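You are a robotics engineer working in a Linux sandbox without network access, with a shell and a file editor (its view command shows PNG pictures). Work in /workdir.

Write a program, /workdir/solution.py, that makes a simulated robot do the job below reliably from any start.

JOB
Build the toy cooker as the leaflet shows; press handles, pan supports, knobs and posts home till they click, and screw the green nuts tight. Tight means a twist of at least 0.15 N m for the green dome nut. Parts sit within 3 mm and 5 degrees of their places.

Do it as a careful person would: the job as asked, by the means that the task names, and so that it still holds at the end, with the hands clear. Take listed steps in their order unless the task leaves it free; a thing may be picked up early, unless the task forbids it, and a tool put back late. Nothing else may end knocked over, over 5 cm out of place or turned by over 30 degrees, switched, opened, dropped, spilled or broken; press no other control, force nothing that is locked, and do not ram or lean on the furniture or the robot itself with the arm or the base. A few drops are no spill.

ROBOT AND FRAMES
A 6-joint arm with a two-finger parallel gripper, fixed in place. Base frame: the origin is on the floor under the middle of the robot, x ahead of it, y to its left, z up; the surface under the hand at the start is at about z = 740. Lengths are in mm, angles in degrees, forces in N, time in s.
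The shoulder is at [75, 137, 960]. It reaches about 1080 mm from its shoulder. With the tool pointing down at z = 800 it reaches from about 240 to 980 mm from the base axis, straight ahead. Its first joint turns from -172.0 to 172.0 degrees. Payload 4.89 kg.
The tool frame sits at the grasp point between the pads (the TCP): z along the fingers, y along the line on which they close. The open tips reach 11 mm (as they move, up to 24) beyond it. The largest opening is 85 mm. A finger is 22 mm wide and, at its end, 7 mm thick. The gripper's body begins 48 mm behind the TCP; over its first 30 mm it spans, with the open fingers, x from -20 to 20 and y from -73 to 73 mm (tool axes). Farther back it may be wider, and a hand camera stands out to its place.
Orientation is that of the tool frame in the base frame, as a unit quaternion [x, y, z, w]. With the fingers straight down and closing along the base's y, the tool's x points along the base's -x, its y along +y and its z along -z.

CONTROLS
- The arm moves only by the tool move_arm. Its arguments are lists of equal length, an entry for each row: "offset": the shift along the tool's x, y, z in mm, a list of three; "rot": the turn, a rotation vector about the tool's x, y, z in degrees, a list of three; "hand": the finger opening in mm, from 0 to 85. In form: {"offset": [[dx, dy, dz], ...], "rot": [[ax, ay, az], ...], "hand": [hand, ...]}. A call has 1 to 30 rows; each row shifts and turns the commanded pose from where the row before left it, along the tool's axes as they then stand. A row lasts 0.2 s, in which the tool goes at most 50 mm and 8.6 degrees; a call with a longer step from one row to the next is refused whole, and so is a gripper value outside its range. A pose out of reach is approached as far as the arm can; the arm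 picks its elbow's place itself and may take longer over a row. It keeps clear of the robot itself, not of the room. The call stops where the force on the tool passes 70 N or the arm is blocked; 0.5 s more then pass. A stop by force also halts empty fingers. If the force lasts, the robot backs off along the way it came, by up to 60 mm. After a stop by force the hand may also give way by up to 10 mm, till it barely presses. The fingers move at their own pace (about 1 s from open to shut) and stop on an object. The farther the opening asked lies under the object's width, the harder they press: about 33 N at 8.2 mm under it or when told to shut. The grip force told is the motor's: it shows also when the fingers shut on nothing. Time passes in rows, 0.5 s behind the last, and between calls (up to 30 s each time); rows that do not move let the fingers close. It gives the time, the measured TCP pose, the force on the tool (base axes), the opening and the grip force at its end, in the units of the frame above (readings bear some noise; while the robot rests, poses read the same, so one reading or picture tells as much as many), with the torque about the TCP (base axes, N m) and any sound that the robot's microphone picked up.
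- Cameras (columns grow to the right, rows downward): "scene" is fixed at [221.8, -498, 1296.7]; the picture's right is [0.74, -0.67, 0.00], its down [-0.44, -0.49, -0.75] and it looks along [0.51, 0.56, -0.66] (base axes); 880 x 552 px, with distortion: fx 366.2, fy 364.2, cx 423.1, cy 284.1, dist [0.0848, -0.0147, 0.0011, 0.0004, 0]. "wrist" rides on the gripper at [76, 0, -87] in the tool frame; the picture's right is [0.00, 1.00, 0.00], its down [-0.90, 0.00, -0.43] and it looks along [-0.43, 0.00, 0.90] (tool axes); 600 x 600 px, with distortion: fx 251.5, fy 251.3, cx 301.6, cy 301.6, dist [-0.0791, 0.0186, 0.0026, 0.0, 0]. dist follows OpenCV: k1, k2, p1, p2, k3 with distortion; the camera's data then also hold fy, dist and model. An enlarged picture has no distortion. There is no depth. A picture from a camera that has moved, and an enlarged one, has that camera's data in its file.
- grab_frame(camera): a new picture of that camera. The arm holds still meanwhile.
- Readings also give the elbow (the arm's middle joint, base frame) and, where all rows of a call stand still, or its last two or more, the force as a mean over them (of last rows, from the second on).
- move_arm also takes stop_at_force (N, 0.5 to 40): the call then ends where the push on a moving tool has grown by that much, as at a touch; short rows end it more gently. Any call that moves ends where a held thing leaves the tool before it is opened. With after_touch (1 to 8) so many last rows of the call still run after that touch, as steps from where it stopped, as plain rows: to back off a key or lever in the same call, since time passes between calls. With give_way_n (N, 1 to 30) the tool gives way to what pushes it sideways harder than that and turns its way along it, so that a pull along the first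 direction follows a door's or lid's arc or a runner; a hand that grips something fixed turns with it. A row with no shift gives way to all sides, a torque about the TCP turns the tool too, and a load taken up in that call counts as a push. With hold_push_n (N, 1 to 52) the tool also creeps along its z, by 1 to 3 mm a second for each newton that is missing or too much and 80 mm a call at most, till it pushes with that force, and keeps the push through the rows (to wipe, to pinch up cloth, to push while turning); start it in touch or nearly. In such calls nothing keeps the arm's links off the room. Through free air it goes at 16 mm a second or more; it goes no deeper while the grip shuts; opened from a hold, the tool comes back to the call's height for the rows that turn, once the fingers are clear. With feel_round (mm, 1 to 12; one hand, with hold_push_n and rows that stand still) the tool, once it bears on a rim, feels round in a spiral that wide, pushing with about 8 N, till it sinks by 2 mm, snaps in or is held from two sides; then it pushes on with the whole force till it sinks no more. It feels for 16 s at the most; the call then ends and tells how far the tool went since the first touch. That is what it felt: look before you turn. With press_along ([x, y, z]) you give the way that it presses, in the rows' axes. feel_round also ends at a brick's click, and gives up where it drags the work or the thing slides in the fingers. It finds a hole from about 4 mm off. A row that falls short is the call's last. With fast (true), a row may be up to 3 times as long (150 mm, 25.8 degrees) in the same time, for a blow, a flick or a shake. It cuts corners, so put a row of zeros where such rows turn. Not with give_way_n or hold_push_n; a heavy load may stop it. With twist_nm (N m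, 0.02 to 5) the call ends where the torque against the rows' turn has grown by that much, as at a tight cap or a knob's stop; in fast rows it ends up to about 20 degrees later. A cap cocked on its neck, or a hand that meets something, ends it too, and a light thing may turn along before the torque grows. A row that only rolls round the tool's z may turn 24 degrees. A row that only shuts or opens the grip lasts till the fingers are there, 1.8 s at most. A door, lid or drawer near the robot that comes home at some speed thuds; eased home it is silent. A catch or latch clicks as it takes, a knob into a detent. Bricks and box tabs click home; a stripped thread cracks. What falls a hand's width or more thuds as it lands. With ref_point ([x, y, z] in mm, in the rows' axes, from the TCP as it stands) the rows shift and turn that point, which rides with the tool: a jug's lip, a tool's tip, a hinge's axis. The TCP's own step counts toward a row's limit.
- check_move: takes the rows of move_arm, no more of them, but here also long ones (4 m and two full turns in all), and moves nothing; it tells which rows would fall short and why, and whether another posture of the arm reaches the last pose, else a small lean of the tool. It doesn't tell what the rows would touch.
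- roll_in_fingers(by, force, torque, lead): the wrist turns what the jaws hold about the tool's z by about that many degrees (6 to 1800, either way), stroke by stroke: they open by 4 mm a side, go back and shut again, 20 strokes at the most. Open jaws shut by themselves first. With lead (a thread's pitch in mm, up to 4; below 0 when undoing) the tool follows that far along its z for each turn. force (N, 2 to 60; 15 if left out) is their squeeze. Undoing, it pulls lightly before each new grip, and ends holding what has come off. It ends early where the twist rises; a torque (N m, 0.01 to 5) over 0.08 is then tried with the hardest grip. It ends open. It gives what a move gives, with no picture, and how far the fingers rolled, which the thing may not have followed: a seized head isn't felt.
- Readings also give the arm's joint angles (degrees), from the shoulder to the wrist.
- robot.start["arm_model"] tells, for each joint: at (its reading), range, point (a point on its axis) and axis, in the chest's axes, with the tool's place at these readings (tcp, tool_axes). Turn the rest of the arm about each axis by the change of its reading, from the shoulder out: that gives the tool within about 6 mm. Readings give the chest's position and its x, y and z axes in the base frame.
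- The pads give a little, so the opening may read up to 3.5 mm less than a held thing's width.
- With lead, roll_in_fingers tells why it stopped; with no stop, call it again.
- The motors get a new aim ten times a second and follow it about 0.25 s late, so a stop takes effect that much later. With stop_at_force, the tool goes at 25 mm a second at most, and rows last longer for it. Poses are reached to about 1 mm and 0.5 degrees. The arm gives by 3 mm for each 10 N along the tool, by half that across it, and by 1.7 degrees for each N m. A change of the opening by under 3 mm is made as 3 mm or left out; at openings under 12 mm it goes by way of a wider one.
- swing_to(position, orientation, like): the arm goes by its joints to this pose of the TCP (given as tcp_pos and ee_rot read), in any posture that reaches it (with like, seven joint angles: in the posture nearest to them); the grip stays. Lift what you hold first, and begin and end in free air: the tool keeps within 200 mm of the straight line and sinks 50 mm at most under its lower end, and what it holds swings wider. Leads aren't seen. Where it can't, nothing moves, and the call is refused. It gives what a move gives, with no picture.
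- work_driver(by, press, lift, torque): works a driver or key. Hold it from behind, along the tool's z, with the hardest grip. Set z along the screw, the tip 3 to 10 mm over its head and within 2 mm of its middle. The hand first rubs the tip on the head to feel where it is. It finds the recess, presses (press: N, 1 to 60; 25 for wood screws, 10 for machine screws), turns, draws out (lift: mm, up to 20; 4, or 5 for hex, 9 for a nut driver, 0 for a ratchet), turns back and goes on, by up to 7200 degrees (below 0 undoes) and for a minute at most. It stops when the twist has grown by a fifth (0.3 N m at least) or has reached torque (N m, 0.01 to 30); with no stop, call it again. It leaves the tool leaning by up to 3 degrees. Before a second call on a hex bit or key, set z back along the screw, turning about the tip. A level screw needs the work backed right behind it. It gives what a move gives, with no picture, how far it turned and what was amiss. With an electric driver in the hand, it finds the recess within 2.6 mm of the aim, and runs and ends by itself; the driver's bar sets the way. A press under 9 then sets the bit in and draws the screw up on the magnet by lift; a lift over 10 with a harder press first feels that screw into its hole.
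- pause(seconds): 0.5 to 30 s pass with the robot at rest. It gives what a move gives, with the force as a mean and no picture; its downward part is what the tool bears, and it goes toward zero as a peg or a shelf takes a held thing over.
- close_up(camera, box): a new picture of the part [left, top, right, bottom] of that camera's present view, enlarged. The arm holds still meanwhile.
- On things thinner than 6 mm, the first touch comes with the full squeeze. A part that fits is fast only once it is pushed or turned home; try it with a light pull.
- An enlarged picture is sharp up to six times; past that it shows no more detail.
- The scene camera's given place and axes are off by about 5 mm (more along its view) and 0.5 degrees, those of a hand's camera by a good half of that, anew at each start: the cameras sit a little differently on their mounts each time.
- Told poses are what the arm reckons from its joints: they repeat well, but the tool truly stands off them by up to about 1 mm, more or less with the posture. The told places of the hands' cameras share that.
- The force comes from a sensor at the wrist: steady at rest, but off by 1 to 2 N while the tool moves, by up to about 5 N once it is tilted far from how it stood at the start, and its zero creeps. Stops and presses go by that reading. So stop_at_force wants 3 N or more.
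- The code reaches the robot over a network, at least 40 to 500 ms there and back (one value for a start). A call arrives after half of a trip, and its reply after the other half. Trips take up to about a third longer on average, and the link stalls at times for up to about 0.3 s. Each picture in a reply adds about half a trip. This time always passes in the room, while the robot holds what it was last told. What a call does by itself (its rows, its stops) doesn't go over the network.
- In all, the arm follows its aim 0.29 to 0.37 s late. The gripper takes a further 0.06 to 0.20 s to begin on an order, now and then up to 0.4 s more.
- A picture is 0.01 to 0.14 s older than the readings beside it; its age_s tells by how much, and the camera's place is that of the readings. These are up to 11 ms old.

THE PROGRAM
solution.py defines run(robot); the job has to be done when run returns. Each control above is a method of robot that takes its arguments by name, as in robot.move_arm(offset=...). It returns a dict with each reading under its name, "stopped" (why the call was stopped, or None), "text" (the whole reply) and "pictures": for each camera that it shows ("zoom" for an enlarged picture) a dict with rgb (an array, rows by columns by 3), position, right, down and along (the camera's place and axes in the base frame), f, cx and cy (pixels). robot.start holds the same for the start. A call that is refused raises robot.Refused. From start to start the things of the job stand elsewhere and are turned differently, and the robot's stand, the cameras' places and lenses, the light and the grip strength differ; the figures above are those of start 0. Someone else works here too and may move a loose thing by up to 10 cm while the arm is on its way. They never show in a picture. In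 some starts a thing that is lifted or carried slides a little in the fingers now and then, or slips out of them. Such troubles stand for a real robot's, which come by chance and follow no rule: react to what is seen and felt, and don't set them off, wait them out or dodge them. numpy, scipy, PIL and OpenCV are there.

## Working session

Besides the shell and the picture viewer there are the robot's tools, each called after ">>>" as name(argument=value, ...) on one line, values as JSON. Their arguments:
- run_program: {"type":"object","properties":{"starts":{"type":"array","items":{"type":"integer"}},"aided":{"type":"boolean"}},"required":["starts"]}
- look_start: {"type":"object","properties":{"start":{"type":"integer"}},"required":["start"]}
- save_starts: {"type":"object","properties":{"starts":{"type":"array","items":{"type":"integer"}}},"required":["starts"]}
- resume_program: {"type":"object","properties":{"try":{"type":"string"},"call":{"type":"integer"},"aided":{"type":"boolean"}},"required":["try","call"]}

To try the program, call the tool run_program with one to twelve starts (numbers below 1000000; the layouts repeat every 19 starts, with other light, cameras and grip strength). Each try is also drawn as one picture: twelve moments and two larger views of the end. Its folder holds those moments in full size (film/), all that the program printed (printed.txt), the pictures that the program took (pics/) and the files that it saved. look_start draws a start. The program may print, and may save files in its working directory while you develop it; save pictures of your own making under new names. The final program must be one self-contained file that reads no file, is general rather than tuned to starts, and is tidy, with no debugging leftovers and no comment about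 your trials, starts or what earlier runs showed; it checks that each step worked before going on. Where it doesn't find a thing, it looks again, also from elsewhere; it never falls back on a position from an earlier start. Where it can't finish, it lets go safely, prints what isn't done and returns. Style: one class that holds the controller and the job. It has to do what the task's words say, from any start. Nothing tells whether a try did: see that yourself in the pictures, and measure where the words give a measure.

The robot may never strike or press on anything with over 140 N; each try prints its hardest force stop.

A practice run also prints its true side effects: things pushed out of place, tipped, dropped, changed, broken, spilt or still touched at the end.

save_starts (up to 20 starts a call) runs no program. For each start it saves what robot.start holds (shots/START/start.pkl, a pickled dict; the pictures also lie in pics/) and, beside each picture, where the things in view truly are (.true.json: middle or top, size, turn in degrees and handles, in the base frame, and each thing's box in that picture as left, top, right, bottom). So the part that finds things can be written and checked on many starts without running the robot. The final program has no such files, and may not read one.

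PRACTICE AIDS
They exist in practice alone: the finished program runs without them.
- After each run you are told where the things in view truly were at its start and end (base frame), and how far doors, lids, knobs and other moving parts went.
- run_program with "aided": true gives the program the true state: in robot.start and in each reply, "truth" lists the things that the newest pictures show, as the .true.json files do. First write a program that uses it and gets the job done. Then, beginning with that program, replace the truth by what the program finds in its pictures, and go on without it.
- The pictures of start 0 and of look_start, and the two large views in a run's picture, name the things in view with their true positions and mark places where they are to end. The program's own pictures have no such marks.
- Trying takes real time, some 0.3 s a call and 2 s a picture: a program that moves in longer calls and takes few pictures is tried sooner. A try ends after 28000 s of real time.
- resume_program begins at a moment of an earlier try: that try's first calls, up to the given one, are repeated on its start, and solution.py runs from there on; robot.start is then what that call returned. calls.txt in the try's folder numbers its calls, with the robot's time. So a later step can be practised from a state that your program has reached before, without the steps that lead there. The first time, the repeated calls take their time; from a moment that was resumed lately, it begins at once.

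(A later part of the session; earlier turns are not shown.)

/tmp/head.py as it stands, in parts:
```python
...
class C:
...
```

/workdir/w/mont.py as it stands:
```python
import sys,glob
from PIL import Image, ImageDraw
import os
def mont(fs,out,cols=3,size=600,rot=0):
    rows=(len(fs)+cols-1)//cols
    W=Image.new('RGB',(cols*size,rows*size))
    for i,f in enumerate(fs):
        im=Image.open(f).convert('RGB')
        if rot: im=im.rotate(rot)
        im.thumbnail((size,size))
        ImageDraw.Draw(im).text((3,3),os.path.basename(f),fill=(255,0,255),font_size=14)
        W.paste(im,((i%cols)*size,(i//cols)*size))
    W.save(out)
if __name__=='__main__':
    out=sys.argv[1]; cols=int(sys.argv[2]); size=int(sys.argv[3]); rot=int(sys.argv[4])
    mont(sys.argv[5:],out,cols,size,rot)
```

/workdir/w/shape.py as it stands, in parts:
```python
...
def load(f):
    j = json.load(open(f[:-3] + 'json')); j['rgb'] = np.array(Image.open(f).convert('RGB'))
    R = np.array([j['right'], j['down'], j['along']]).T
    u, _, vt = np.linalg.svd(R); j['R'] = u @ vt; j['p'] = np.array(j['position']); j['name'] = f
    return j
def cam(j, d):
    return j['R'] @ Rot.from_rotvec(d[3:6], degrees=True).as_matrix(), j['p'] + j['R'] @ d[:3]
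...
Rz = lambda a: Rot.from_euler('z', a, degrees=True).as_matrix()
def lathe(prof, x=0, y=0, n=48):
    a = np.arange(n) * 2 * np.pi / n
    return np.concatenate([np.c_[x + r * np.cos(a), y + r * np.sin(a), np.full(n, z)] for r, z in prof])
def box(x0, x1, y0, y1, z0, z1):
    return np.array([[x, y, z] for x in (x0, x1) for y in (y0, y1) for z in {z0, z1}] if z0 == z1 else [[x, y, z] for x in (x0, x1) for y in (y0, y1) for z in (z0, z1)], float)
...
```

View /workdir/w/a.png

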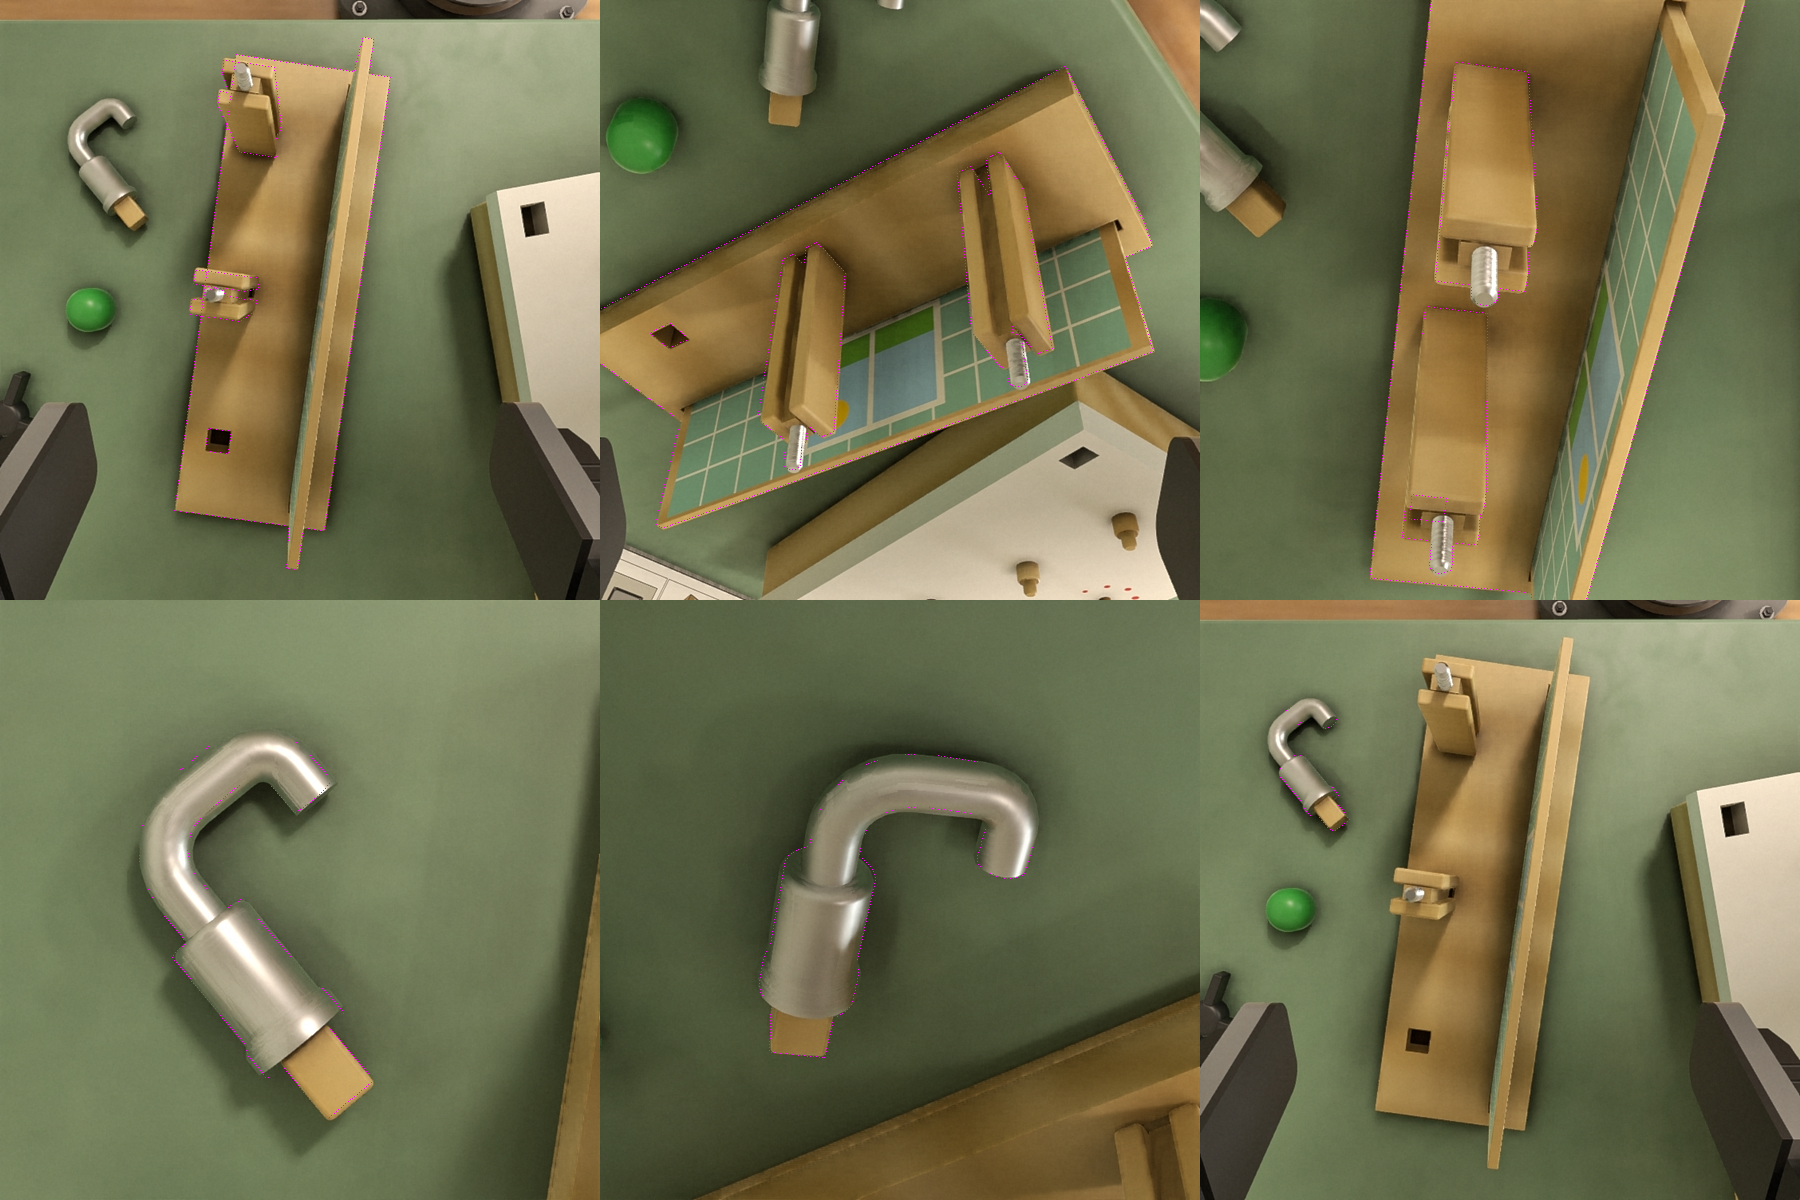

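```bash
cd /workdir
mkdir -p src; cat > src/10_head.py <<'EOF'
"""Builds the toy cooker from its parts, as the leaflet shows.

Lengths are in mm and angles in degrees. A pose is a 4 x 4 matrix. A shape is a list of convex
solids, each given by its corners; the same shapes serve to find things in the hand camera's
pictures and to keep the hand clear of them.
"""
import itertools
from types import SimpleNamespace

import cv2
import numpy as np
from scipy import ndimage
from scipy.optimize import least_squares
from scipy.spatial.transform import Rotation


def pose(x=0.0, y=0.0, z=0.0, yaw=0.0, pitch=0.0, roll=0.0):
    T = np.eye(4)
    T[:3, :3] = Rotation.from_euler("ZYX", [yaw, pitch, roll], degrees=True).as_matrix()
    T[:3, 3] = x, y, z
    return T


def twist(v):
    """The pose for a shift and a rotation vector."""
    T = np.eye(4)
    T[:3, :3] = cv2.Rodrigues(np.radians(np.asarray(v[3:], float)))[0]
    T[:3, 3] = v[:3]
    return T


def untwist(T):
    return np.r_[T[:3, 3], Rotation.from_matrix(T[:3, :3]).as_rotvec(degrees=True)]


def inverse(T):
    S = np.eye(4)
    S[:3, :3] = T[:3, :3].T
    S[:3, 3] = -T[:3, 3] @ T[:3, :3]
    return S


def carry(T, points):
    return np.asarray(points, float) @ T[:3, :3].T + T[:3, 3]


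def shifted(T, shift):
    S = T.copy()
    S[:3, 3] += shift
    return S


def yaw_of(T):
    return np.degrees(np.arctan2(T[1, 0], T[0, 0]))


def apart(A, B):
    """Distance and angle between two poses."""
    v = untwist(inverse(A) @ B)
    return np.linalg.norm(v[:3]), np.linalg.norm(v[3:])


UP = np.array([0.0, 0.0, 1.0])
DOWN = pose(pitch=180)
EOF
cat > src/dev_survey.py <<'EOF'

import pickle
class Dev:
    def __init__(s, robot):
        s.robot = robot; s.now = robot.start
        s.aim = s.tool()
        s.truth = {}
    def tool(s):
        T = np.eye(4); T[:3, :3] = Rotation.from_quat(s.now['ee_rot']).as_matrix(); T[:3, 3] = s.now['tcp_pos']; return T
    def go(s, T, hand=85):
        v = untwist(inverse(s.aim) @ T); n = int(max(1, np.ceil(np.linalg.norm(v[:3]) / 48), np.ceil(np.linalg.norm(v[3:]) / 8)))
        P = [s.aim @ twist(v * (i + 1) / n) for i in range(n)] + [T, T]
        rows = [untwist(inverse(a) @ b) for a, b in zip([s.aim] + P, P)]
        for i in range(0, len(rows), 30):
            r = np.array(rows[i:i + 30])
            s.now = s.robot.move_arm(offset=r[:, :3].tolist(), rot=r[:, 3:].tolist(), hand=[hand] * len(r))
        s.aim = T
    def note(s, r):
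        for t in r.get('truth', []): s.truth[(t['name'], tuple(t['centre']))] = t
def run(robot):
    d = Dev(robot); d.note(robot.start)
    for x, y, lean in [(540, -400, 0), (540, -30, 0), (540, 340, 0), (790, 330, 20), (800, -30, 20), (770, -400, 20)]:
        d.go(pose(x, y, 1060, pitch=-lean) @ DOWN)
        d.note(robot.grab_frame(camera='wrist'))
        if np.abs(d.tool()[:3, 3] - [x, y, 1060]).max() > 3: print('short', x, y, d.now['tcp_pos'])
    pickle.dump(list(d.truth.values()), open('truth.pkl', 'wb'))
    print(len(d.truth))
EOF
cat src/10_head.py src/dev_survey.py > solution.py
```

```text
(no output)
```

>>> run_program(starts=[0,1,2,3,4,5,6,7,8,9], aided=true)

```text
start 0: the program ran to its end; ended at 18 s after 12 calls; force stops 0; side effects: none; picture: runs/009_start0/film.png
truly, at the start (base frame, mm): toy cooker body middle [676.0, -76.0, 779.0], turned -170.0 degrees; toy sink middle [742.0, 265.0, 756.0], turned -180.0 degrees; toy spout middle [518.0, -406.0, 748.0], turned -18.0 degrees; toy hob ring middle [527.0, 236.0, 745.0], turned -129.0 degrees; toy hob ring middle [874.0, 402.0, 745.0], turned 128.0 degrees; tiled back panel middle [604.0, -284.0, 788.0], turned -8.0 degrees; blue top rail middle [713.0, 104.0, 745.0], turned 8.0 degrees; red tap handle middle [583.0, -537.0, 749.0], turned 152.0 degrees; blue tap handle middle [704.0, 177.0, 749.0], turned 171.0 degrees; toy pan support middle [674.0, -479.0, 746.0], turned -21.0 degrees; toy cooker knob middle [826.0, 325.0, 749.0], turned 18.0 degrees; grooved post middle [597.0, -334.0, 807.0], turned -98.0 degrees; green dome nut middle [608.0, -425.0, 752.0], turned -90.0 degrees; toy pan support middle [771.0, -544.0, 746.0], turned -129.0 degrees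; toy cooker knob middle [528.0, 320.0, 749.0], turned -115.0 degrees; grooved post middle [508.0, -321.0, 807.0], turned -98.0 degrees
truly, at the end (base frame, mm): toy cooker body middle [676.0, -76.0, 779.0], turned -170.0 degrees; toy sink middle [742.0, 265.0, 756.0], turned -180.0 degrees; toy spout middle [518.0, -406.0, 748.0], turned -18.0 degrees; toy hob ring middle [527.0, 236.0, 745.0], turned -129.0 degrees; toy hob ring middle [874.0, 402.0, 745.0], turned 128.0 degrees; tiled back panel middle [604.0, -284.0, 788.0], turned -8.0 degrees; blue top rail middle [713.0, 104.0, 745.0], turned 8.0 degrees; red tap handle middle [583.0, -537.0, 749.0], turned 152.0 degrees; blue tap handle middle [704.0, 177.0, 749.0], turned 171.0 degrees; toy pan support middle [674.0, -479.0, 746.0], turned -21.0 degrees; toy cooker knob middle [826.0, 325.0, 749.0], turned 18.0 degrees; grooved post middle [597.0, -334.0, 807.0], turned -98.0 degrees; green dome nut middle [608.0, -425.0, 752.0], turned -90.0 degrees; toy pan support middle [771.0, -544.0, 746.0], turned -129.0 degrees; toy cooker knob middle [528.0, 320.0, 749.0], turned -115.0 degrees; grooved post middle [508.0, -321.0, 807.0], turned -98.0 degrees
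16

start 1: the program ran to its end; ended at 22 s after 12 calls; force stops 0; side effects: none; picture: runs/009_start1/film.png
truly, at the start (base frame, mm): toy cooker body middle [660.0, 30.0, 779.0], turned 61.0 degrees; toy sink middle [743.0, 262.0, 756.0], turned -175.0 degrees; toy spout middle [767.0, -523.0, 748.0], turned 130.0 degrees; toy hob ring middle [876.0, 168.0, 745.0], turned 151.0 degrees; toy hob ring middle [701.0, 362.0, 745.0], turned 87.0 degrees; tiled back panel middle [748.0, -199.0, 788.0], turned -4.0 degrees; blue top rail middle [812.0, 502.0, 745.0], turned -10.0 degrees; red tap handle middle [553.0, -448.0, 749.0], turned 136.0 degrees; blue tap handle middle [860.0, 405.0, 749.0], turned 99.0 degrees; toy pan support middle [924.0, -340.0, 746.0], turned 49.0 degrees; toy cooker knob middle [933.0, 287.0, 749.0], turned -51.0 degrees; grooved post middle [745.0, -249.0, 807.0], turned -94.0 degrees; green dome nut middle [803.0, -452.0, 752.0], turned -175.0 degrees; toy pan support middle [665.0, -348.0, 746.0], turned 156.0 degrees; toy cooker knob middle [550.0, 374.0, 749.0], turned 73.0 degrees; grooved post middle [655.0, -243.0, 807.0], turned -94.0 degrees
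truly, at the end (base frame, mm): toy cooker body middle [660.0, 30.0, 779.0], turned 61.0 degrees; toy sink middle [743.0, 262.0, 756.0], turned -175.0 degrees; toy spout middle [767.0, -523.0, 748.0], turned 130.0 degrees; toy hob ring middle [876.0, 168.0, 745.0], turned 151.0 degrees; toy hob ring middle [701.0, 362.0, 745.0], turned 87.0 degrees; tiled back panel middle [748.0, -199.0, 788.0], turned -4.0 degrees; blue top rail middle [812.0, 502.0, 745.0], turned -10.0 degrees; red tap handle middle [553.0, -448.0, 749.0], turned 136.0 degrees; blue tap handle middle [860.0, 405.0, 749.0], turned 99.0 degrees; toy pan support middle [924.0, -340.0, 746.0], turned 49.0 degrees; toy cooker knob middle [933.0, 287.0, 749.0], turned -51.0 degrees; grooved post middle [745.0, -249.0, 807.0], turned -94.0 degrees; green dome nut middle [803.0, -452.0, 752.0], turned -175.0 degrees; toy pan support middle [665.0, -348.0, 746.0], turned 156.0 degrees; toy cooker knob middle [550.0, 374.0, 749.0], turned 73.0 degrees; grooved post middle [655.0, -243.0, 807.0], turned -94.0 degrees
16

start 2: the program ran to its end; ended at 16 s after 12 calls; force stops 0; side effects: none; picture: runs/009_start2/film.png
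truly, at the start (base frame, mm): toy cooker body middle [592.0, 20.0, 779.0], turned -90.0 degrees; toy sink middle [606.0, 429.0, 756.0], turned 60.0 degrees; toy spout middle [529.0, -426.0, 748.0], turned 118.0 degrees; toy hob ring middle [423.0, -26.0, 745.0], turned -149.0 degrees; toy hob ring middle [660.0, 540.0, 745.0], turned 134.0 degrees; tiled back panel middle [565.0, -210.0, 788.0], turned 0.0 degrees; blue top rail middle [552.0, 231.0, 745.0], turned -8.0 degrees; red tap handle middle [656.0, -390.0, 749.0], turned -125.0 degrees; blue tap handle middle [639.0, 315.0, 749.0], turned 92.0 degrees; toy pan support middle [764.0, -289.0, 746.0], turned 115.0 degrees; toy cooker knob middle [427.0, 62.0, 749.0], turned 32.0 degrees; grooved post middle [565.0, -260.0, 807.0], turned -90.0 degrees; green dome nut middle [765.0, -457.0, 752.0], turned -161.0 degrees; toy pan support middle [397.0, -128.0, 746.0], turned -111.0 degrees; toy cooker knob middle [505.0, 335.0, 749.0], turned 168.0 degrees; grooved post middle [475.0, -260.0, 807.0], turned -90.0 degrees
truly, at the end (base frame, mm): toy cooker body middle [592.0, 20.0, 779.0], turned -90.0 degrees; toy sink middle [606.0, 429.0, 756.0], turned 60.0 degrees; toy spout middle [529.0, -426.0, 748.0], turned 118.0 degrees; toy hob ring middle [423.0, -26.0, 745.0], turned -149.0 degrees; toy hob ring middle [660.0, 540.0, 745.0], turned 134.0 degrees; tiled back panel middle [565.0, -210.0, 788.0], turned 0.0 degrees; blue top rail middle [552.0, 231.0, 745.0], turned -8.0 degrees; red tap handle middle [656.0, -390.0, 749.0], turned -125.0 degrees; blue tap handle middle [639.0, 315.0, 749.0], turned 92.0 degrees; toy pan support middle [764.0, -289.0, 746.0], turned 115.0 degrees; toy cooker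 knob middle [427.0, 62.0, 749.0], turned 32.0 degrees; grooved post middle [565.0, -260.0, 807.0], turned -90.0 degrees; green dome nut middle [765.0, -457.0, 752.0], turned -161.0 degrees; toy pan support middle [397.0, -128.0, 746.0], turned -111.0 degrees; toy cooker knob middle [505.0, 335.0, 749.0], turned 168.0 degrees; grooved post middle [475.0, -260.0, 807.0], turned -90.0 degrees
16

start 3: the program ran to its end; ended at 18 s after 12 calls; force stops 0; side effects: none; picture: runs/009_start3/film.png
truly, at the start (base frame, mm): toy cooker body middle [722.0, -45.0, 779.0], turned -87.0 degrees; toy sink middle [882.0, 4.0, 756.0], turned -112.0 degrees; toy spout middle [551.0, -92.0, 748.0], turned 62.0 degrees; toy hob ring middle [767.0, 359.0, 745.0], turned -82.0 degrees; toy hob ring middle [923.0, 283.0, 745.0], turned -160.0 degrees; tiled back panel middle [731.0, -248.0, 788.0], turned 4.0 degrees; blue top rail middle [687.0, 160.0, 745.0], turned 7.0 degrees; red tap handle middle [531.0, -318.0, 749.0], turned 127.0 degrees; blue tap handle middle [675.0, 383.0, 749.0], turned 147.0 degrees; toy pan support middle [765.0, -497.0, 746.0], turned 162.0 degrees; toy cooker knob middle [657.0, 267.0, 749.0], turned 101.0 degrees; grooved post middle [734.0, -298.0, 807.0], turned -86.0 degrees; green dome nut middle [748.0, -389.0, 752.0], turned -58.0 degrees; toy pan support middle [564.0, -437.0, 746.0], turned 32.0 degrees; toy cooker knob middle [876.0, 178.0, 749.0], turned 151.0 degrees; grooved post middle [645.0, -304.0, 807.0], turned -86.0 degrees
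truly, at the end (base frame, mm): toy cooker body middle [722.0, -45.0, 779.0], turned -87.0 degrees; toy sink middle [882.0, 4.0, 756.0], turned -112.0 degrees; toy spout middle [551.0, -92.0, 748.0], turned 62.0 degrees; toy hob ring middle [767.0, 359.0, 745.0], turned -82.0 degrees; toy hob ring middle [923.0, 283.0, 745.0], turned -160.0 degrees; tiled back panel middle [731.0, -248.0, 788.0], turned 4.0 degrees; blue top rail middle [687.0, 160.0, 745.0], turned 7.0 degrees; red tap handle middle [531.0, -318.0, 749.0], turned 127.0 degrees; blue tap handle middle [675.0, 383.0, 749.0], turned 147.0 degrees; toy pan support middle [765.0, -497.0, 746.0], turned 162.0 degrees; toy cooker knob middle [657.0, 267.0, 749.0], turned 101.0 degrees; grooved post middle [734.0, -298.0, 807.0], turned -86.0 degrees; green dome nut middle [748.0, -389.0, 752.0], turned -58.0 degrees; toy pan support middle [564.0, -437.0, 746.0], turned 32.0 degrees; toy cooker knob middle [876.0, 178.0, 749.0], turned 151.0 degrees; grooved post middle [645.0, -304.0, 807.0], turned -86.0 degrees
16

start 4: the program ran to its end; ended at 19 s after 12 calls; force stops 0; side effects: none; picture: runs/009_start4/film.png
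truly, at the start (base frame, mm): toy cooker body middle [707.0, 15.0, 779.0], turned -90.0 degrees; toy sink middle [755.0, 356.0, 756.0], turned 57.0 degrees; toy spout middle [872.0, -26.0, 748.0], turned -44.0 degrees; toy hob ring middle [660.0, 342.0, 745.0], turned -95.0 degrees; toy hob ring middle [916.0, 298.0, 745.0], turned -43.0 degrees; tiled back panel middle [742.0, -244.0, 788.0], turned -13.0 degrees; blue top rail middle [737.0, 205.0, 745.0], turned 1.0 degrees; red tap handle middle [524.0, -370.0, 749.0], turned -148.0 degrees; blue tap handle middle [754.0, 488.0, 749.0], turned -165.0 degrees; toy pan support middle [539.0, -276.0, 746.0], turned 174.0 degrees; toy cooker knob middle [558.0, 2.0, 749.0], turned 165.0 degrees; grooved post middle [731.0, -293.0, 807.0], turned -103.0 degrees; green dome nut middle [860.0, -105.0, 752.0], turned -116.0 degrees; toy pan support middle [622.0, -424.0, 746.0], turned 19.0 degrees; toy cooker knob middle [584.0, 371.0, 749.0], turned -129.0 degrees; grooved post middle [643.0, -273.0, 807.0], turned -103.0 degrees
truly, at the end (base frame, mm): toy cooker body middle [707.0, 15.0, 779.0], turned -90.0 degrees; toy sink middle [755.0, 356.0, 756.0], turned 57.0 degrees; toy spout middle [872.0, -26.0, 748.0], turned -44.0 degrees; toy hob ring middle [660.0, 342.0, 745.0], turned -95.0 degrees; toy hob ring middle [916.0, 298.0, 745.0], turned -43.0 degrees; tiled back panel middle [742.0, -244.0, 788.0], turned -13.0 degrees; blue top rail middle [737.0, 205.0, 745.0], turned 1.0 degrees; red tap handle middle [524.0, -370.0, 749.0], turned -148.0 degrees; blue tap handle middle [754.0, 488.0, 749.0], turned -165.0 degrees; toy pan support middle [539.0, -276.0, 746.0], turned 174.0 degrees; toy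 cooker knob middle [558.0, 2.0, 749.0], turned 165.0 degrees; grooved post middle [731.0, -293.0, 807.0], turned -103.0 degrees; green dome nut middle [860.0, -105.0, 752.0], turned -116.0 degrees; toy pan support middle [622.0, -424.0, 746.0], turned 19.0 degrees; toy cooker knob middle [584.0, 371.0, 749.0], turned -129.0 degrees; grooved post middle [643.0, -273.0, 807.0], turned -103.0 degrees
16

start 5: the program ran to its end; ended at 17 s after 12 calls; force stops 0; side effects: none; picture: runs/009_start5/film.png
truly, at the start (base frame, mm): toy cooker body middle [666.0, -25.0, 779.0], turned 18.0 degrees; toy sink middle [775.0, 316.0, 756.0], turned -39.0 degrees; toy spout middle [604.0, -466.0, 748.0], turned -61.0 degrees; toy hob ring middle [663.0, 331.0, 745.0], turned 121.0 degrees; toy hob ring middle [671.0, 458.0, 745.0], turned -169.0 degrees; tiled back panel middle [652.0, -231.0, 788.0], turned 4.0 degrees; blue top rail middle [634.0, 205.0, 745.0], turned -1.0 degrees; red tap handle middle [715.0, -377.0, 749.0], turned 18.0 degrees; blue tap handle middle [568.0, 331.0, 749.0], turned -158.0 degrees; toy pan support middle [755.0, -519.0, 746.0], turned 142.0 degrees; toy cooker knob middle [865.0, 452.0, 749.0], turned 22.0 degrees; grooved post middle [656.0, -281.0, 807.0], turned -86.0 degrees; green dome nut middle [694.0, -442.0, 752.0], turned 22.0 degrees; toy pan support middle [579.0, -362.0, 746.0], turned -2.0 degrees; toy cooker knob middle [530.0, 143.0, 749.0], turned 91.0 degrees; grooved post middle [566.0, -288.0, 807.0], turned -86.0 degrees
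truly, at the end (base frame, mm): toy cooker body middle [666.0, -25.0, 779.0], turned 18.0 degrees; toy sink middle [775.0, 316.0, 756.0], turned -39.0 degrees; toy spout middle [604.0, -466.0, 748.0], turned -61.0 degrees; toy hob ring middle [663.0, 331.0, 745.0], turned 121.0 degrees; toy hob ring middle [671.0, 458.0, 745.0], turned -169.0 degrees; tiled back panel middle [652.0, -231.0, 788.0], turned 4.0 degrees; blue top rail middle [634.0, 205.0, 745.0], turned -1.0 degrees; red tap handle middle [715.0, -377.0, 749.0], turned 18.0 degrees; blue tap handle middle [568.0, 331.0, 749.0], turned -158.0 degrees; toy pan support middle [755.0, -519.0, 746.0], turned 142.0 degrees; toy cooker knob middle [865.0, 452.0, 749.0], turned 22.0 degrees; grooved post middle [656.0, -281.0, 807.0], turned -86.0 degrees; green dome nut middle [694.0, -442.0, 752.0], turned 22.0 degrees; toy pan support middle [579.0, -362.0, 746.0], turned -2.0 degrees; toy cooker knob middle [530.0, 143.0, 749.0], turned 91.0 degrees; grooved post middle [566.0, -288.0, 807.0], turned -86.0 degrees
16

start 6: the program ran to its end; ended at 20 s after 12 calls; force stops 0; side effects: none; picture: runs/009_start6/film.png
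truly, at the start (base frame, mm): toy cooker body middle [598.0, 53.0, 779.0], turned -91.0 degrees; toy sink middle [698.0, 341.0, 756.0], turned 176.0 degrees; toy spout middle [775.0, 26.0, 748.0], turned -51.0 degrees; toy hob ring middle [596.0, 361.0, 745.0], turned 110.0 degrees; toy hob ring middle [647.0, 481.0, 745.0], turned -64.0 degrees; tiled back panel middle [635.0, -159.0, 788.0], turned 0.0 degrees; blue top rail middle [581.0, 271.0, 745.0], turned 1.0 degrees; red tap handle middle [488.0, -306.0, 749.0], turned 94.0 degrees; blue tap handle middle [584.0, 561.0, 749.0], turned -148.0 degrees; toy pan support middle [754.0, -412.0, 746.0], turned 94.0 degrees; toy cooker knob middle [441.0, 351.0, 749.0], turned -95.0 degrees; grooved post middle [635.0, -209.0, 807.0], turned -90.0 degrees; green dome nut middle [531.0, -413.0, 752.0], turned -123.0 degrees; toy pan support middle [584.0, -318.0, 746.0], turned -154.0 degrees; toy cooker knob middle [494.0, 498.0, 749.0], turned 70.0 degrees; grooved post middle [545.0, -209.0, 807.0], turned -90.0 degrees
truly, at the end (base frame, mm): toy cooker body middle [598.0, 53.0, 779.0], turned -91.0 degrees; toy sink middle [698.0, 341.0, 756.0], turned 176.0 degrees; toy spout middle [775.0, 26.0, 748.0], turned -51.0 degrees; toy hob ring middle [596.0, 361.0, 745.0], turned 110.0 degrees; toy hob ring middle [647.0, 481.0, 745.0], turned -64.0 degrees; tiled back panel middle [635.0, -159.0, 788.0], turned 0.0 degrees; blue top rail middle [581.0, 271.0, 745.0], turned 1.0 degrees; red tap handle middle [488.0, -306.0, 749.0], turned 94.0 degrees; blue tap handle middle [584.0, 561.0, 749.0], turned -148.0 degrees; toy pan support middle [754.0, -412.0, 746.0], turned 94.0 degrees; toy cooker knob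 middle [441.0, 351.0, 749.0], turned -95.0 degrees; grooved post middle [635.0, -209.0, 807.0], turned -90.0 degrees; green dome nut middle [531.0, -413.0, 752.0], turned -123.0 degrees; toy pan support middle [584.0, -318.0, 746.0], turned -154.0 degrees; toy cooker knob middle [494.0, 498.0, 749.0], turned 70.0 degrees; grooved post middle [545.0, -209.0, 807.0], turned -90.0 degrees
16

start 7: the program ran to its end; ended at 18 s after 12 calls; force stops 0; side effects: none; picture: runs/009_start7/film.png
truly, at the start (base frame, mm): toy cooker body middle [607.0, -154.0, 779.0], turned 106.0 degrees; toy sink middle [642.0, 300.0, 756.0], turned 14.0 degrees; toy spout middle [856.0, -390.0, 748.0], turned -65.0 degrees; toy hob ring middle [442.0, 134.0, 745.0], turned 26.0 degrees; toy hob ring middle [523.0, 242.0, 745.0], turned -105.0 degrees; tiled back panel middle [515.0, -369.0, 788.0], turned -3.0 degrees; blue top rail middle [550.0, 60.0, 745.0], turned 1.0 degrees; red tap handle middle [409.0, -622.0, 749.0], turned 24.0 degrees; blue tap handle middle [691.0, 148.0, 749.0], turned -77.0 degrees; toy pan support middle [713.0, -477.0, 746.0], turned -61.0 degrees; toy cooker knob middle [415.0, -32.0, 749.0], turned 88.0 degrees; grooved post middle [513.0, -418.0, 807.0], turned -93.0 degrees; green dome nut middle [523.0, -498.0, 752.0], turned -45.0 degrees; toy pan support middle [706.0, -586.0, 746.0], turned 53.0 degrees; toy cooker knob middle [601.0, 169.0, 749.0], turned 102.0 degrees; grooved post middle [423.0, -414.0, 807.0], turned -93.0 degrees
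truly, at the end (base frame, mm): toy cooker body middle [607.0, -154.0, 779.0], turned 106.0 degrees; toy spout middle [856.0, -390.0, 748.0], turned -65.0 degrees; toy hob ring middle [442.0, 134.0, 745.0], turned 26.0 degrees; toy hob ring middle [523.0, 242.0, 745.0], turned -105.0 degrees; tiled back panel middle [515.0, -369.0, 788.0], turned -3.0 degrees; blue top rail middle [550.0, 60.0, 745.0], turned 1.0 degrees; red tap handle middle [409.0, -622.0, 749.0], turned 24.0 degrees; toy pan support middle [713.0, -477.0, 746.0], turned -61.0 degrees; toy cooker knob middle [415.0, -32.0, 749.0], turned 88.0 degrees; grooved post middle [513.0, -418.0, 807.0], turned -93.0 degrees; green dome nut middle [523.0, -498.0, 752.0], turned -45.0 degrees; toy pan support middle [706.0, -586.0, 746.0], turned 53.0 degrees; toy cooker knob middle [601.0, 169.0, 749.0], turned 102.0 degrees; grooved post middle [423.0, -414.0, 807.0], turned -93.0 degrees; green dome nut middle [395.0, -500.0, 752.0], turned 0.0 degrees; leaflet middle [863.0, -101.0, 873.0], turned -87.0 degrees
16

start 8: the program ran to its end; ended at 19 s after 12 calls; force stops 0; side effects: none; picture: runs/009_start8/film.png
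truly, at the start (base frame, mm): toy cooker body middle [774.0, -155.0, 779.0], turned -8.0 degrees; toy sink middle [886.0, 411.0, 756.0], turned -88.0 degrees; toy spout middle [929.0, -457.0, 748.0], turned -13.0 degrees; toy hob ring middle [865.0, 230.0, 745.0], turned 45.0 degrees; toy hob ring middle [672.0, 405.0, 745.0], turned 96.0 degrees; tiled back panel middle [776.0, -314.0, 788.0], turned 1.0 degrees; blue top rail middle [725.0, 112.0, 745.0], turned -8.0 degrees; red tap handle middle [591.0, -376.0, 749.0], turned 110.0 degrees; blue tap handle middle [1049.0, 294.0, 749.0], turned -105.0 degrees; toy pan support middle [673.0, -614.0, 746.0], turned -174.0 degrees; toy cooker knob middle [666.0, 12.0, 749.0], turned -153.0 degrees; grooved post middle [777.0, -364.0, 807.0], turned -89.0 degrees; green dome nut middle [910.0, -577.0, 752.0], turned -82.0 degrees; toy pan support middle [778.0, -523.0, 746.0], turned -3.0 degrees; toy cooker knob middle [701.0, 232.0, 749.0], turned -8.0 degrees; grooved post middle [687.0, -365.0, 807.0], turned -89.0 degrees
truly, at the end (base frame, mm): toy cooker body middle [774.0, -155.0, 779.0], turned -8.0 degrees; toy sink middle [886.0, 411.0, 756.0], turned -88.0 degrees; toy spout middle [929.0, -457.0, 748.0], turned -13.0 degrees; toy hob ring middle [865.0, 230.0, 745.0], turned 45.0 degrees; toy hob ring middle [672.0, 405.0, 745.0], turned 96.0 degrees; tiled back panel middle [776.0, -314.0, 788.0], turned 1.0 degrees; blue top rail middle [725.0, 112.0, 745.0], turned -8.0 degrees; red tap handle middle [591.0, -376.0, 749.0], turned 110.0 degrees; blue tap handle middle [1049.0, 294.0, 749.0], turned -105.0 degrees; toy pan support middle [673.0, -614.0, 746.0], turned -174.0 degrees; toy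 cooker knob middle [666.0, 12.0, 749.0], turned -153.0 degrees; grooved post middle [777.0, -364.0, 807.0], turned -89.0 degrees; green dome nut middle [910.0, -577.0, 752.0], turned -82.0 degrees; toy pan support middle [778.0, -523.0, 746.0], turned -3.0 degrees; toy cooker knob middle [701.0, 232.0, 749.0], turned -8.0 degrees; grooved post middle [687.0, -365.0, 807.0], turned -89.0 degrees
16

start 9: the program ran to its end; ended at 17 s after 12 calls; force stops 0; side effects: none; picture: runs/009_start9/film.png
truly, at the start (base frame, mm): toy cooker body middle [765.0, 50.0, 779.0], turned -90.0 degrees; toy sink middle [803.0, 317.0, 756.0], turned 39.0 degrees; toy spout middle [590.0, -206.0, 748.0], turned -114.0 degrees; toy hob ring middle [636.0, 454.0, 745.0], turned 179.0 degrees; toy hob ring middle [929.0, 170.0, 745.0], turned 73.0 degrees; tiled back panel middle [775.0, -151.0, 788.0], turned 6.0 degrees; blue top rail middle [596.0, 154.0, 745.0], turned 101.0 degrees; red tap handle middle [710.0, -305.0, 749.0], turned 178.0 degrees; blue tap handle middle [719.0, 254.0, 749.0], turned -9.0 degrees; toy pan support middle [788.0, -378.0, 746.0], turned 176.0 degrees; toy cooker knob middle [886.0, 443.0, 749.0], turned 169.0 degrees; grooved post middle [779.0, -201.0, 807.0], turned -84.0 degrees; green dome nut middle [662.0, -282.0, 752.0], turned -47.0 degrees; toy pan support middle [950.0, -333.0, 746.0], turned -155.0 degrees; toy cooker knob middle [710.0, 405.0, 749.0], turned -80.0 degrees; grooved post middle [690.0, -210.0, 807.0], turned -84.0 degrees
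truly, at the end (base frame, mm): toy cooker body middle [765.0, 50.0, 779.0], turned -90.0 degrees; toy sink middle [803.0, 317.0, 756.0], turned 39.0 degrees; toy spout middle [590.0, -206.0, 748.0], turned -114.0 degrees; toy hob ring middle [636.0, 454.0, 745.0], turned 179.0 degrees; toy hob ring middle [929.0, 170.0, 745.0], turned 73.0 degrees; tiled back panel middle [775.0, -151.0, 788.0], turned 6.0 degrees; blue top rail middle [596.0, 154.0, 745.0], turned 101.0 degrees; red tap handle middle [710.0, -305.0, 749.0], turned 178.0 degrees; blue tap handle middle [719.0, 254.0, 749.0], turned -9.0 degrees; toy pan support middle [788.0, -378.0, 746.0], turned 176.0 degrees; toy cooker knob middle [886.0, 443.0, 749.0], turned 169.0 degrees; grooved post middle [779.0, -201.0, 807.0], turned -84.0 degrees; green dome nut middle [662.0, -282.0, 752.0], turned -47.0 degrees; toy pan support middle [950.0, -333.0, 746.0], turned -155.0 degrees; toy cooker knob middle [710.0, 405.0, 749.0], turned -80.0 degrees; grooved post middle [690.0, -210.0, 807.0], turned -84.0 degrees
16
```

```bash
cd /workdir; python3 -c "
import pickle
for s in range(10):
    T=pickle.load(open(f'runs/009_start{s}/truth.pkl','rb'))
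    print(s,len(T),[(t['name'],t['centre'],t['size'],t['yaw'],t['tilt'],t['foot_top_z']) for t in T if t['name'] in ('leaflet',)], len([t for t in T if 'nut' in t['name']]))
"; python3 w/mont.py w/a.png 3 500 0 $(ls runs/009_start3/pics/*wrist.png | tail -6)
```

```text
0 16 [] 1
1 16 [] 1
2 16 [] 1
3 16 [] 1
4 16 [] 1
5 16 [] 1
6 16 [] 1
7 16 [] 1
8 16 [] 1
9 16 [] 1
```

View /workdir/w/a.png

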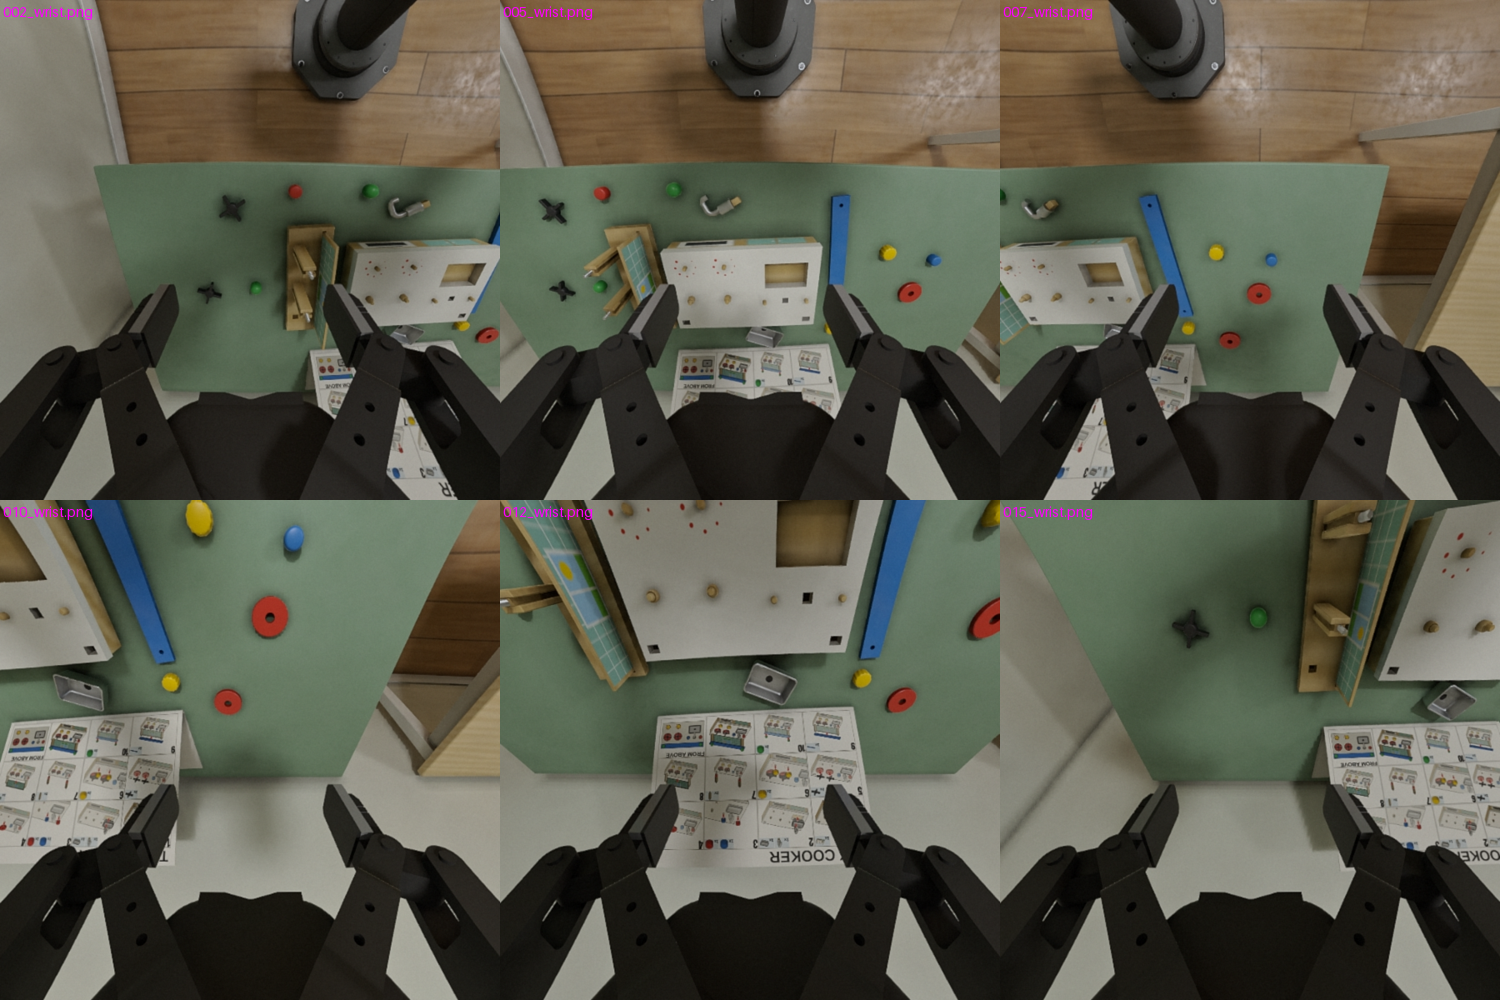

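```bash
cd /workdir; cat > w/col.py <<'EOF'
import sys; sys.path.insert(0,'w')
from shape import *
def pr(j,P):
    q=(np.atleast_2d(P)-j['p'])@j['R']; uv,_=cv2.projectPoints(q,np.zeros(3),np.zeros(3),np.array([[j['f'],0,j['cx']],[0,j['fy'],j['cy']],[0,0,1]]),np.array(j['dist'],float)); return uv[:,0]
def feat(a):
    L=np.log(a.astype(float)+8); return np.stack([L[...,0]-L[...,1],L[...,2]-L[...,1],L.mean(-1)],-1)
res={}
sets=[(s,sorted(glob.glob(f'runs/009_start{s}/pics/*wrist.png')),pickle.load(open(f'runs/009_start{s}/truth.pkl','rb'))) for s in range(10)]
sets+=[(s,[f'shots/{s}/pics/000_wrist.png'],json.load(open(f'shots/{s}/pics/000_wrist.true.json'))['things']) for s in list(range(10,21))+[27,38,1000,123456]]
for s,fs,T in sets:
    tabs=[]
    for f in fs:
        j=load(f); F=feat(cv2.GaussianBlur(j['rgb'],(0,0),0.7))
        g=(F[...,0]<-0.08)&(F[...,1]<0.1)&(F[...,2]>3.8); g[420:]=False
        tab=np.median(F[g],0); tabs.append(tab)
        for t in T:
            c=np.array(t['centre']); n=t['name']; pts=[]
            top=c.copy(); top[2]=t['foot_top_z'][1]
            if 'ring' in n: pts=[top+[18,0,0],top+[0,18,0]]
            elif 'body' in n: pts=[np.r_[(Rz(t['yaw'])@[x,y,0]+c)[:2],800] for x,y in [(-10,60),(70,60),(-10,-70)]]
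            elif 'sink' in n: pts=[c+Rz(t['yaw'])@[x,0,0] for x in (-20,20)]
            elif 'spout' in n or 'panel' in n: continue
            elif 'post' in n: pts=[c]
            else: pts=[top-[0,0,3]]
            for P in pts:
                if np.linalg.norm((P-j['p'])[:2])>250: continue
                u,v=pr(j,P)[0]
                if 10<u<590 and 10<v<335: res.setdefault(n,[]).append(F[int(v),int(u)]-tab)
        d=F[g]-tab; res.setdefault('table',[]).extend(d[::50])
    tabs=np.array(tabs); print(s,tabs.mean(0),tabs.std(0))
for n,v in res.items():
    v=np.array(v); print(f'{n:18s}',len(v),*[np.percentile(v[:,k],[3,50,97]) for k in range(3)])
tabs=[]
for f in sorted(glob.glob('runs/005_start0/pics/*zoom.png')):
    j=load(f); F=feat(j['rgb']); g=(F[...,0]<-0.08)&(F[...,1]<0.1)&(F[...,2]>3.8); tabs.append(np.median(F[g],0))
print(np.array(tabs).T)
EOF
python3 w/col.py
```

```text
0 [-0.1  -0.3   4.84] [0.   0.01 0.11]
1 [-0.12 -0.2   4.92] [0.01 0.02 0.14]
2 [-0.16 -0.18  4.85] [0.01 0.02 0.09]
3 [-0.16 -0.2   4.65] [0.   0.02 0.09]
4 [-0.09 -0.25  4.83] [0.   0.01 0.09]
5 [-0.19 -0.22  4.79] [0.01 0.02 0.09]
6 [-0.13 -0.22  4.65] [0.   0.01 0.1 ]
7 [-0.14 -0.27  4.82] [0.   0.01 0.07]
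8 [-0.14 -0.21  4.8 ] [0.   0.02 0.09]
9 [-0.16 -0.15  4.98] [0.01 0.02 0.09]
10 [-0.09 -0.28  4.76] [0. 0. 0.]
11 [-0.14 -0.22  4.93] [0. 0. 0.]
12 [-0.1  -0.31  4.87] [0. 0. 0.]
13 [-0.09 -0.31  4.72] [0. 0. 0.]
14 [-0.15 -0.23  4.78] [0. 0. 0.]
15 [-0.13 -0.24  4.67] [0. 0. 0.]
16 [-0.17 -0.17  4.97] [0. 0. 0.]
17 [-0.15 -0.25  4.96] [0. 0. 0.]
18 [-0.13 -0.3   4.7 ] [0. 0. 0.]
19 [-0.15 -0.22  4.86] [0. 0. 0.]
20 [-0.11 -0.31  4.57] [0. 0. 0.]
27 [-0.19 -0.19  4.77] [0. 0. 0.]
38 [-0.09 -0.29  4.6 ] [0. 0. 0.]
1000 [-0.13 -0.23  4.85] [0. 0. 0.]
123456 [-0.1  -0.3   4.77] [0. 0. 0.]
toy cooker body    49 [0.15 0.17 0.18] [0.11 0.15 0.18] [0.23 0.44 0.57]
toy hob ring       58 [1.07 1.22 1.3 ] [-0.13 -0.05  0.01] [-0.75 -0.38 -0.21]
blue top rail      19 [-0.56 -0.49 -0.32] [0.55 0.62 0.66] [-0.56 -0.18 -0.02]
blue tap handle    13 [-0.51 -0.46 -0.37] [0.55 0.59 0.65] [-0.29 -0.14 -0.01]
toy cooker knob    33 [0.22 0.31 0.35] [-2.95 -2.2  -0.79] [-0.67 -0.38  0.21]
table              145146 [-0.04  0.    0.04] [-0.08  0.    0.08] [-0.55  0.    0.25]
red tap handle     17 [1.02 1.17 1.25] [-0.08 -0.03  0.07] [-0.53 -0.43 -0.07]
toy pan support    25 [0.16 0.18 0.21] [0.1  0.14 0.2 ] [-1.02 -0.83 -0.42]
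grooved post       43 [0.28 0.33 0.4 ] [-0.43 -0.27 -0.13] [-0.85 -0.09  0.26]
green dome nut     15 [-0.58 -0.54 -0.36] [-0.57 -0.49 -0.32] [-0.53 -0.38 -0.07]
toy sink           22 [0.16 0.17 0.19] [0.09 0.13 0.18] [-0.07  0.07  0.28]
[[-0.09 -0.09 -0.1  -0.11 -0.09 -0.09 -0.09 -0.1  -0.1  -0.1  -0.1  -0.09 -0.1  -0.1  -0.1 ]
 [-0.29 -0.3  -0.29 -0.28 -0.32 -0.36 -0.31 -0.33 -0.34 -0.34 -0.31 -0.31 -0.35 -0.36 -0.35]
 [ 4.72  4.54  4.93  4.64  4.69  4.53  4.5   4.69  4.59  4.56  4.85  4.78  4.46  4.53  4.53]]
```

```bash
cd /workdir; cat > w/hand.py <<'EOF'
import sys; sys.path.insert(0,'w'); sys.path.insert(0,'src')
exec(open('src/10_head.py').read())
from shape import load, box, lathe, cam, pickle
from PIL import Image
par,d,ex=pickle.load(open('w/body2.pkl','rb'))
def tip(w): return 11.0+0.935*(np.sqrt(57.15**2-(w/2-4.9)**2)-43.04)
def hand(w):
    t=tip(w); h=w/2; S=[]
    for s in (-1,1):
        F=np.diag([1,s,1.])
        S.append(np.r_[box(-11,11,h,h+7,t,t),box(-11,11,h,h+14,t-20,t-38)]@F)
        S.append(np.r_[box(-14,14,h+4,h+22,t-38,t-38),box(-20,20,h+2,h+32,t-52,t-62),box(-20,20,10,45+h*.65,-75,-75)]@F)
    S.append(np.r_[box(-20,20,-38,38,-48,-48),lathe([(39,-80),(39,-145)],n=12)])
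    S.append(carry(pose(76,0,-87,pitch=-25.5),box(-23,23,-23,23,-28,0)))
    return S
def draw(j,T,w,dd=None,skip=False):
    im=j['rgb'].copy(); R,p=cam(j,dd) if dd is not None else (j['R'],j['p'])
    K=np.array([[j['f'],0,j['cx']],[0,j.get('fy',j['f']),j['cy']],[0,0,1]])
    if 'dist' in j: im=cv2.undistort(im,K,np.array(j['dist'],float))
    sc=1 if skip else 4
    im=cv2.resize(im,None,fx=sc,fy=sc,interpolation=cv2.INTER_CUBIC)
    for S in hand(w)[:5 if skip else 9]:
        q=(carry(T,S)-p)@R; q=q[q[:,2]>3]; uv=((q/q[:,2:])@K.T)[:,:2]
        cv2.polylines(im,[cv2.convexHull(((uv+.5)*sc).astype(np.int32))],True,(255,0,255),1)
    return im,((((T[:3,3]+[0,0,70]-p)@R)/((T[:3,3]+[0,0,70]-p)@R)[2])@K.T)[:2]*sc
ims=[]
for f,w in [('120',85.2),('132',60.5),('144',30.5)]:
    j=load(f'runs/008_start0/pics/{f}_wrist.png'); C=np.eye(4); C[:3,:3]=j['R']; C[:3,3]=j['p']
    M=np.eye(4); M[:3,:3]=np.array([[0,1,0],[-.9027,0,-.4303],[-.4303,0,.9027]]).T; M[:3,3]=76.3,0,-87
    ims.append(draw(j,C@inverse(M),w,d,True)[0][280:])
row=[]
for s in (4,1,8):
    st=pickle.load(open(f'shots/{s}/start.pkl','rb')); j=load(f'shots/{s}/pics/000_scene.png')
    T=np.eye(4); T[:3,:3]=Rotation.from_quat(st['ee_rot']).as_matrix(); T[:3,3]=st['tcp_pos']
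    im,c=draw(j,T,85); im=cv2.copyMakeBorder(im,400,400,400,400,0); c=(c+400).astype(int); row.append(im[c[1]-300:c[1]+300,c[0]-300:c[0]+300])
Image.fromarray(np.vstack([np.hstack(ims),np.hstack(row)])).save('w/a.png')
EOF
python3 w/hand.py
```

```text
(no output)
```

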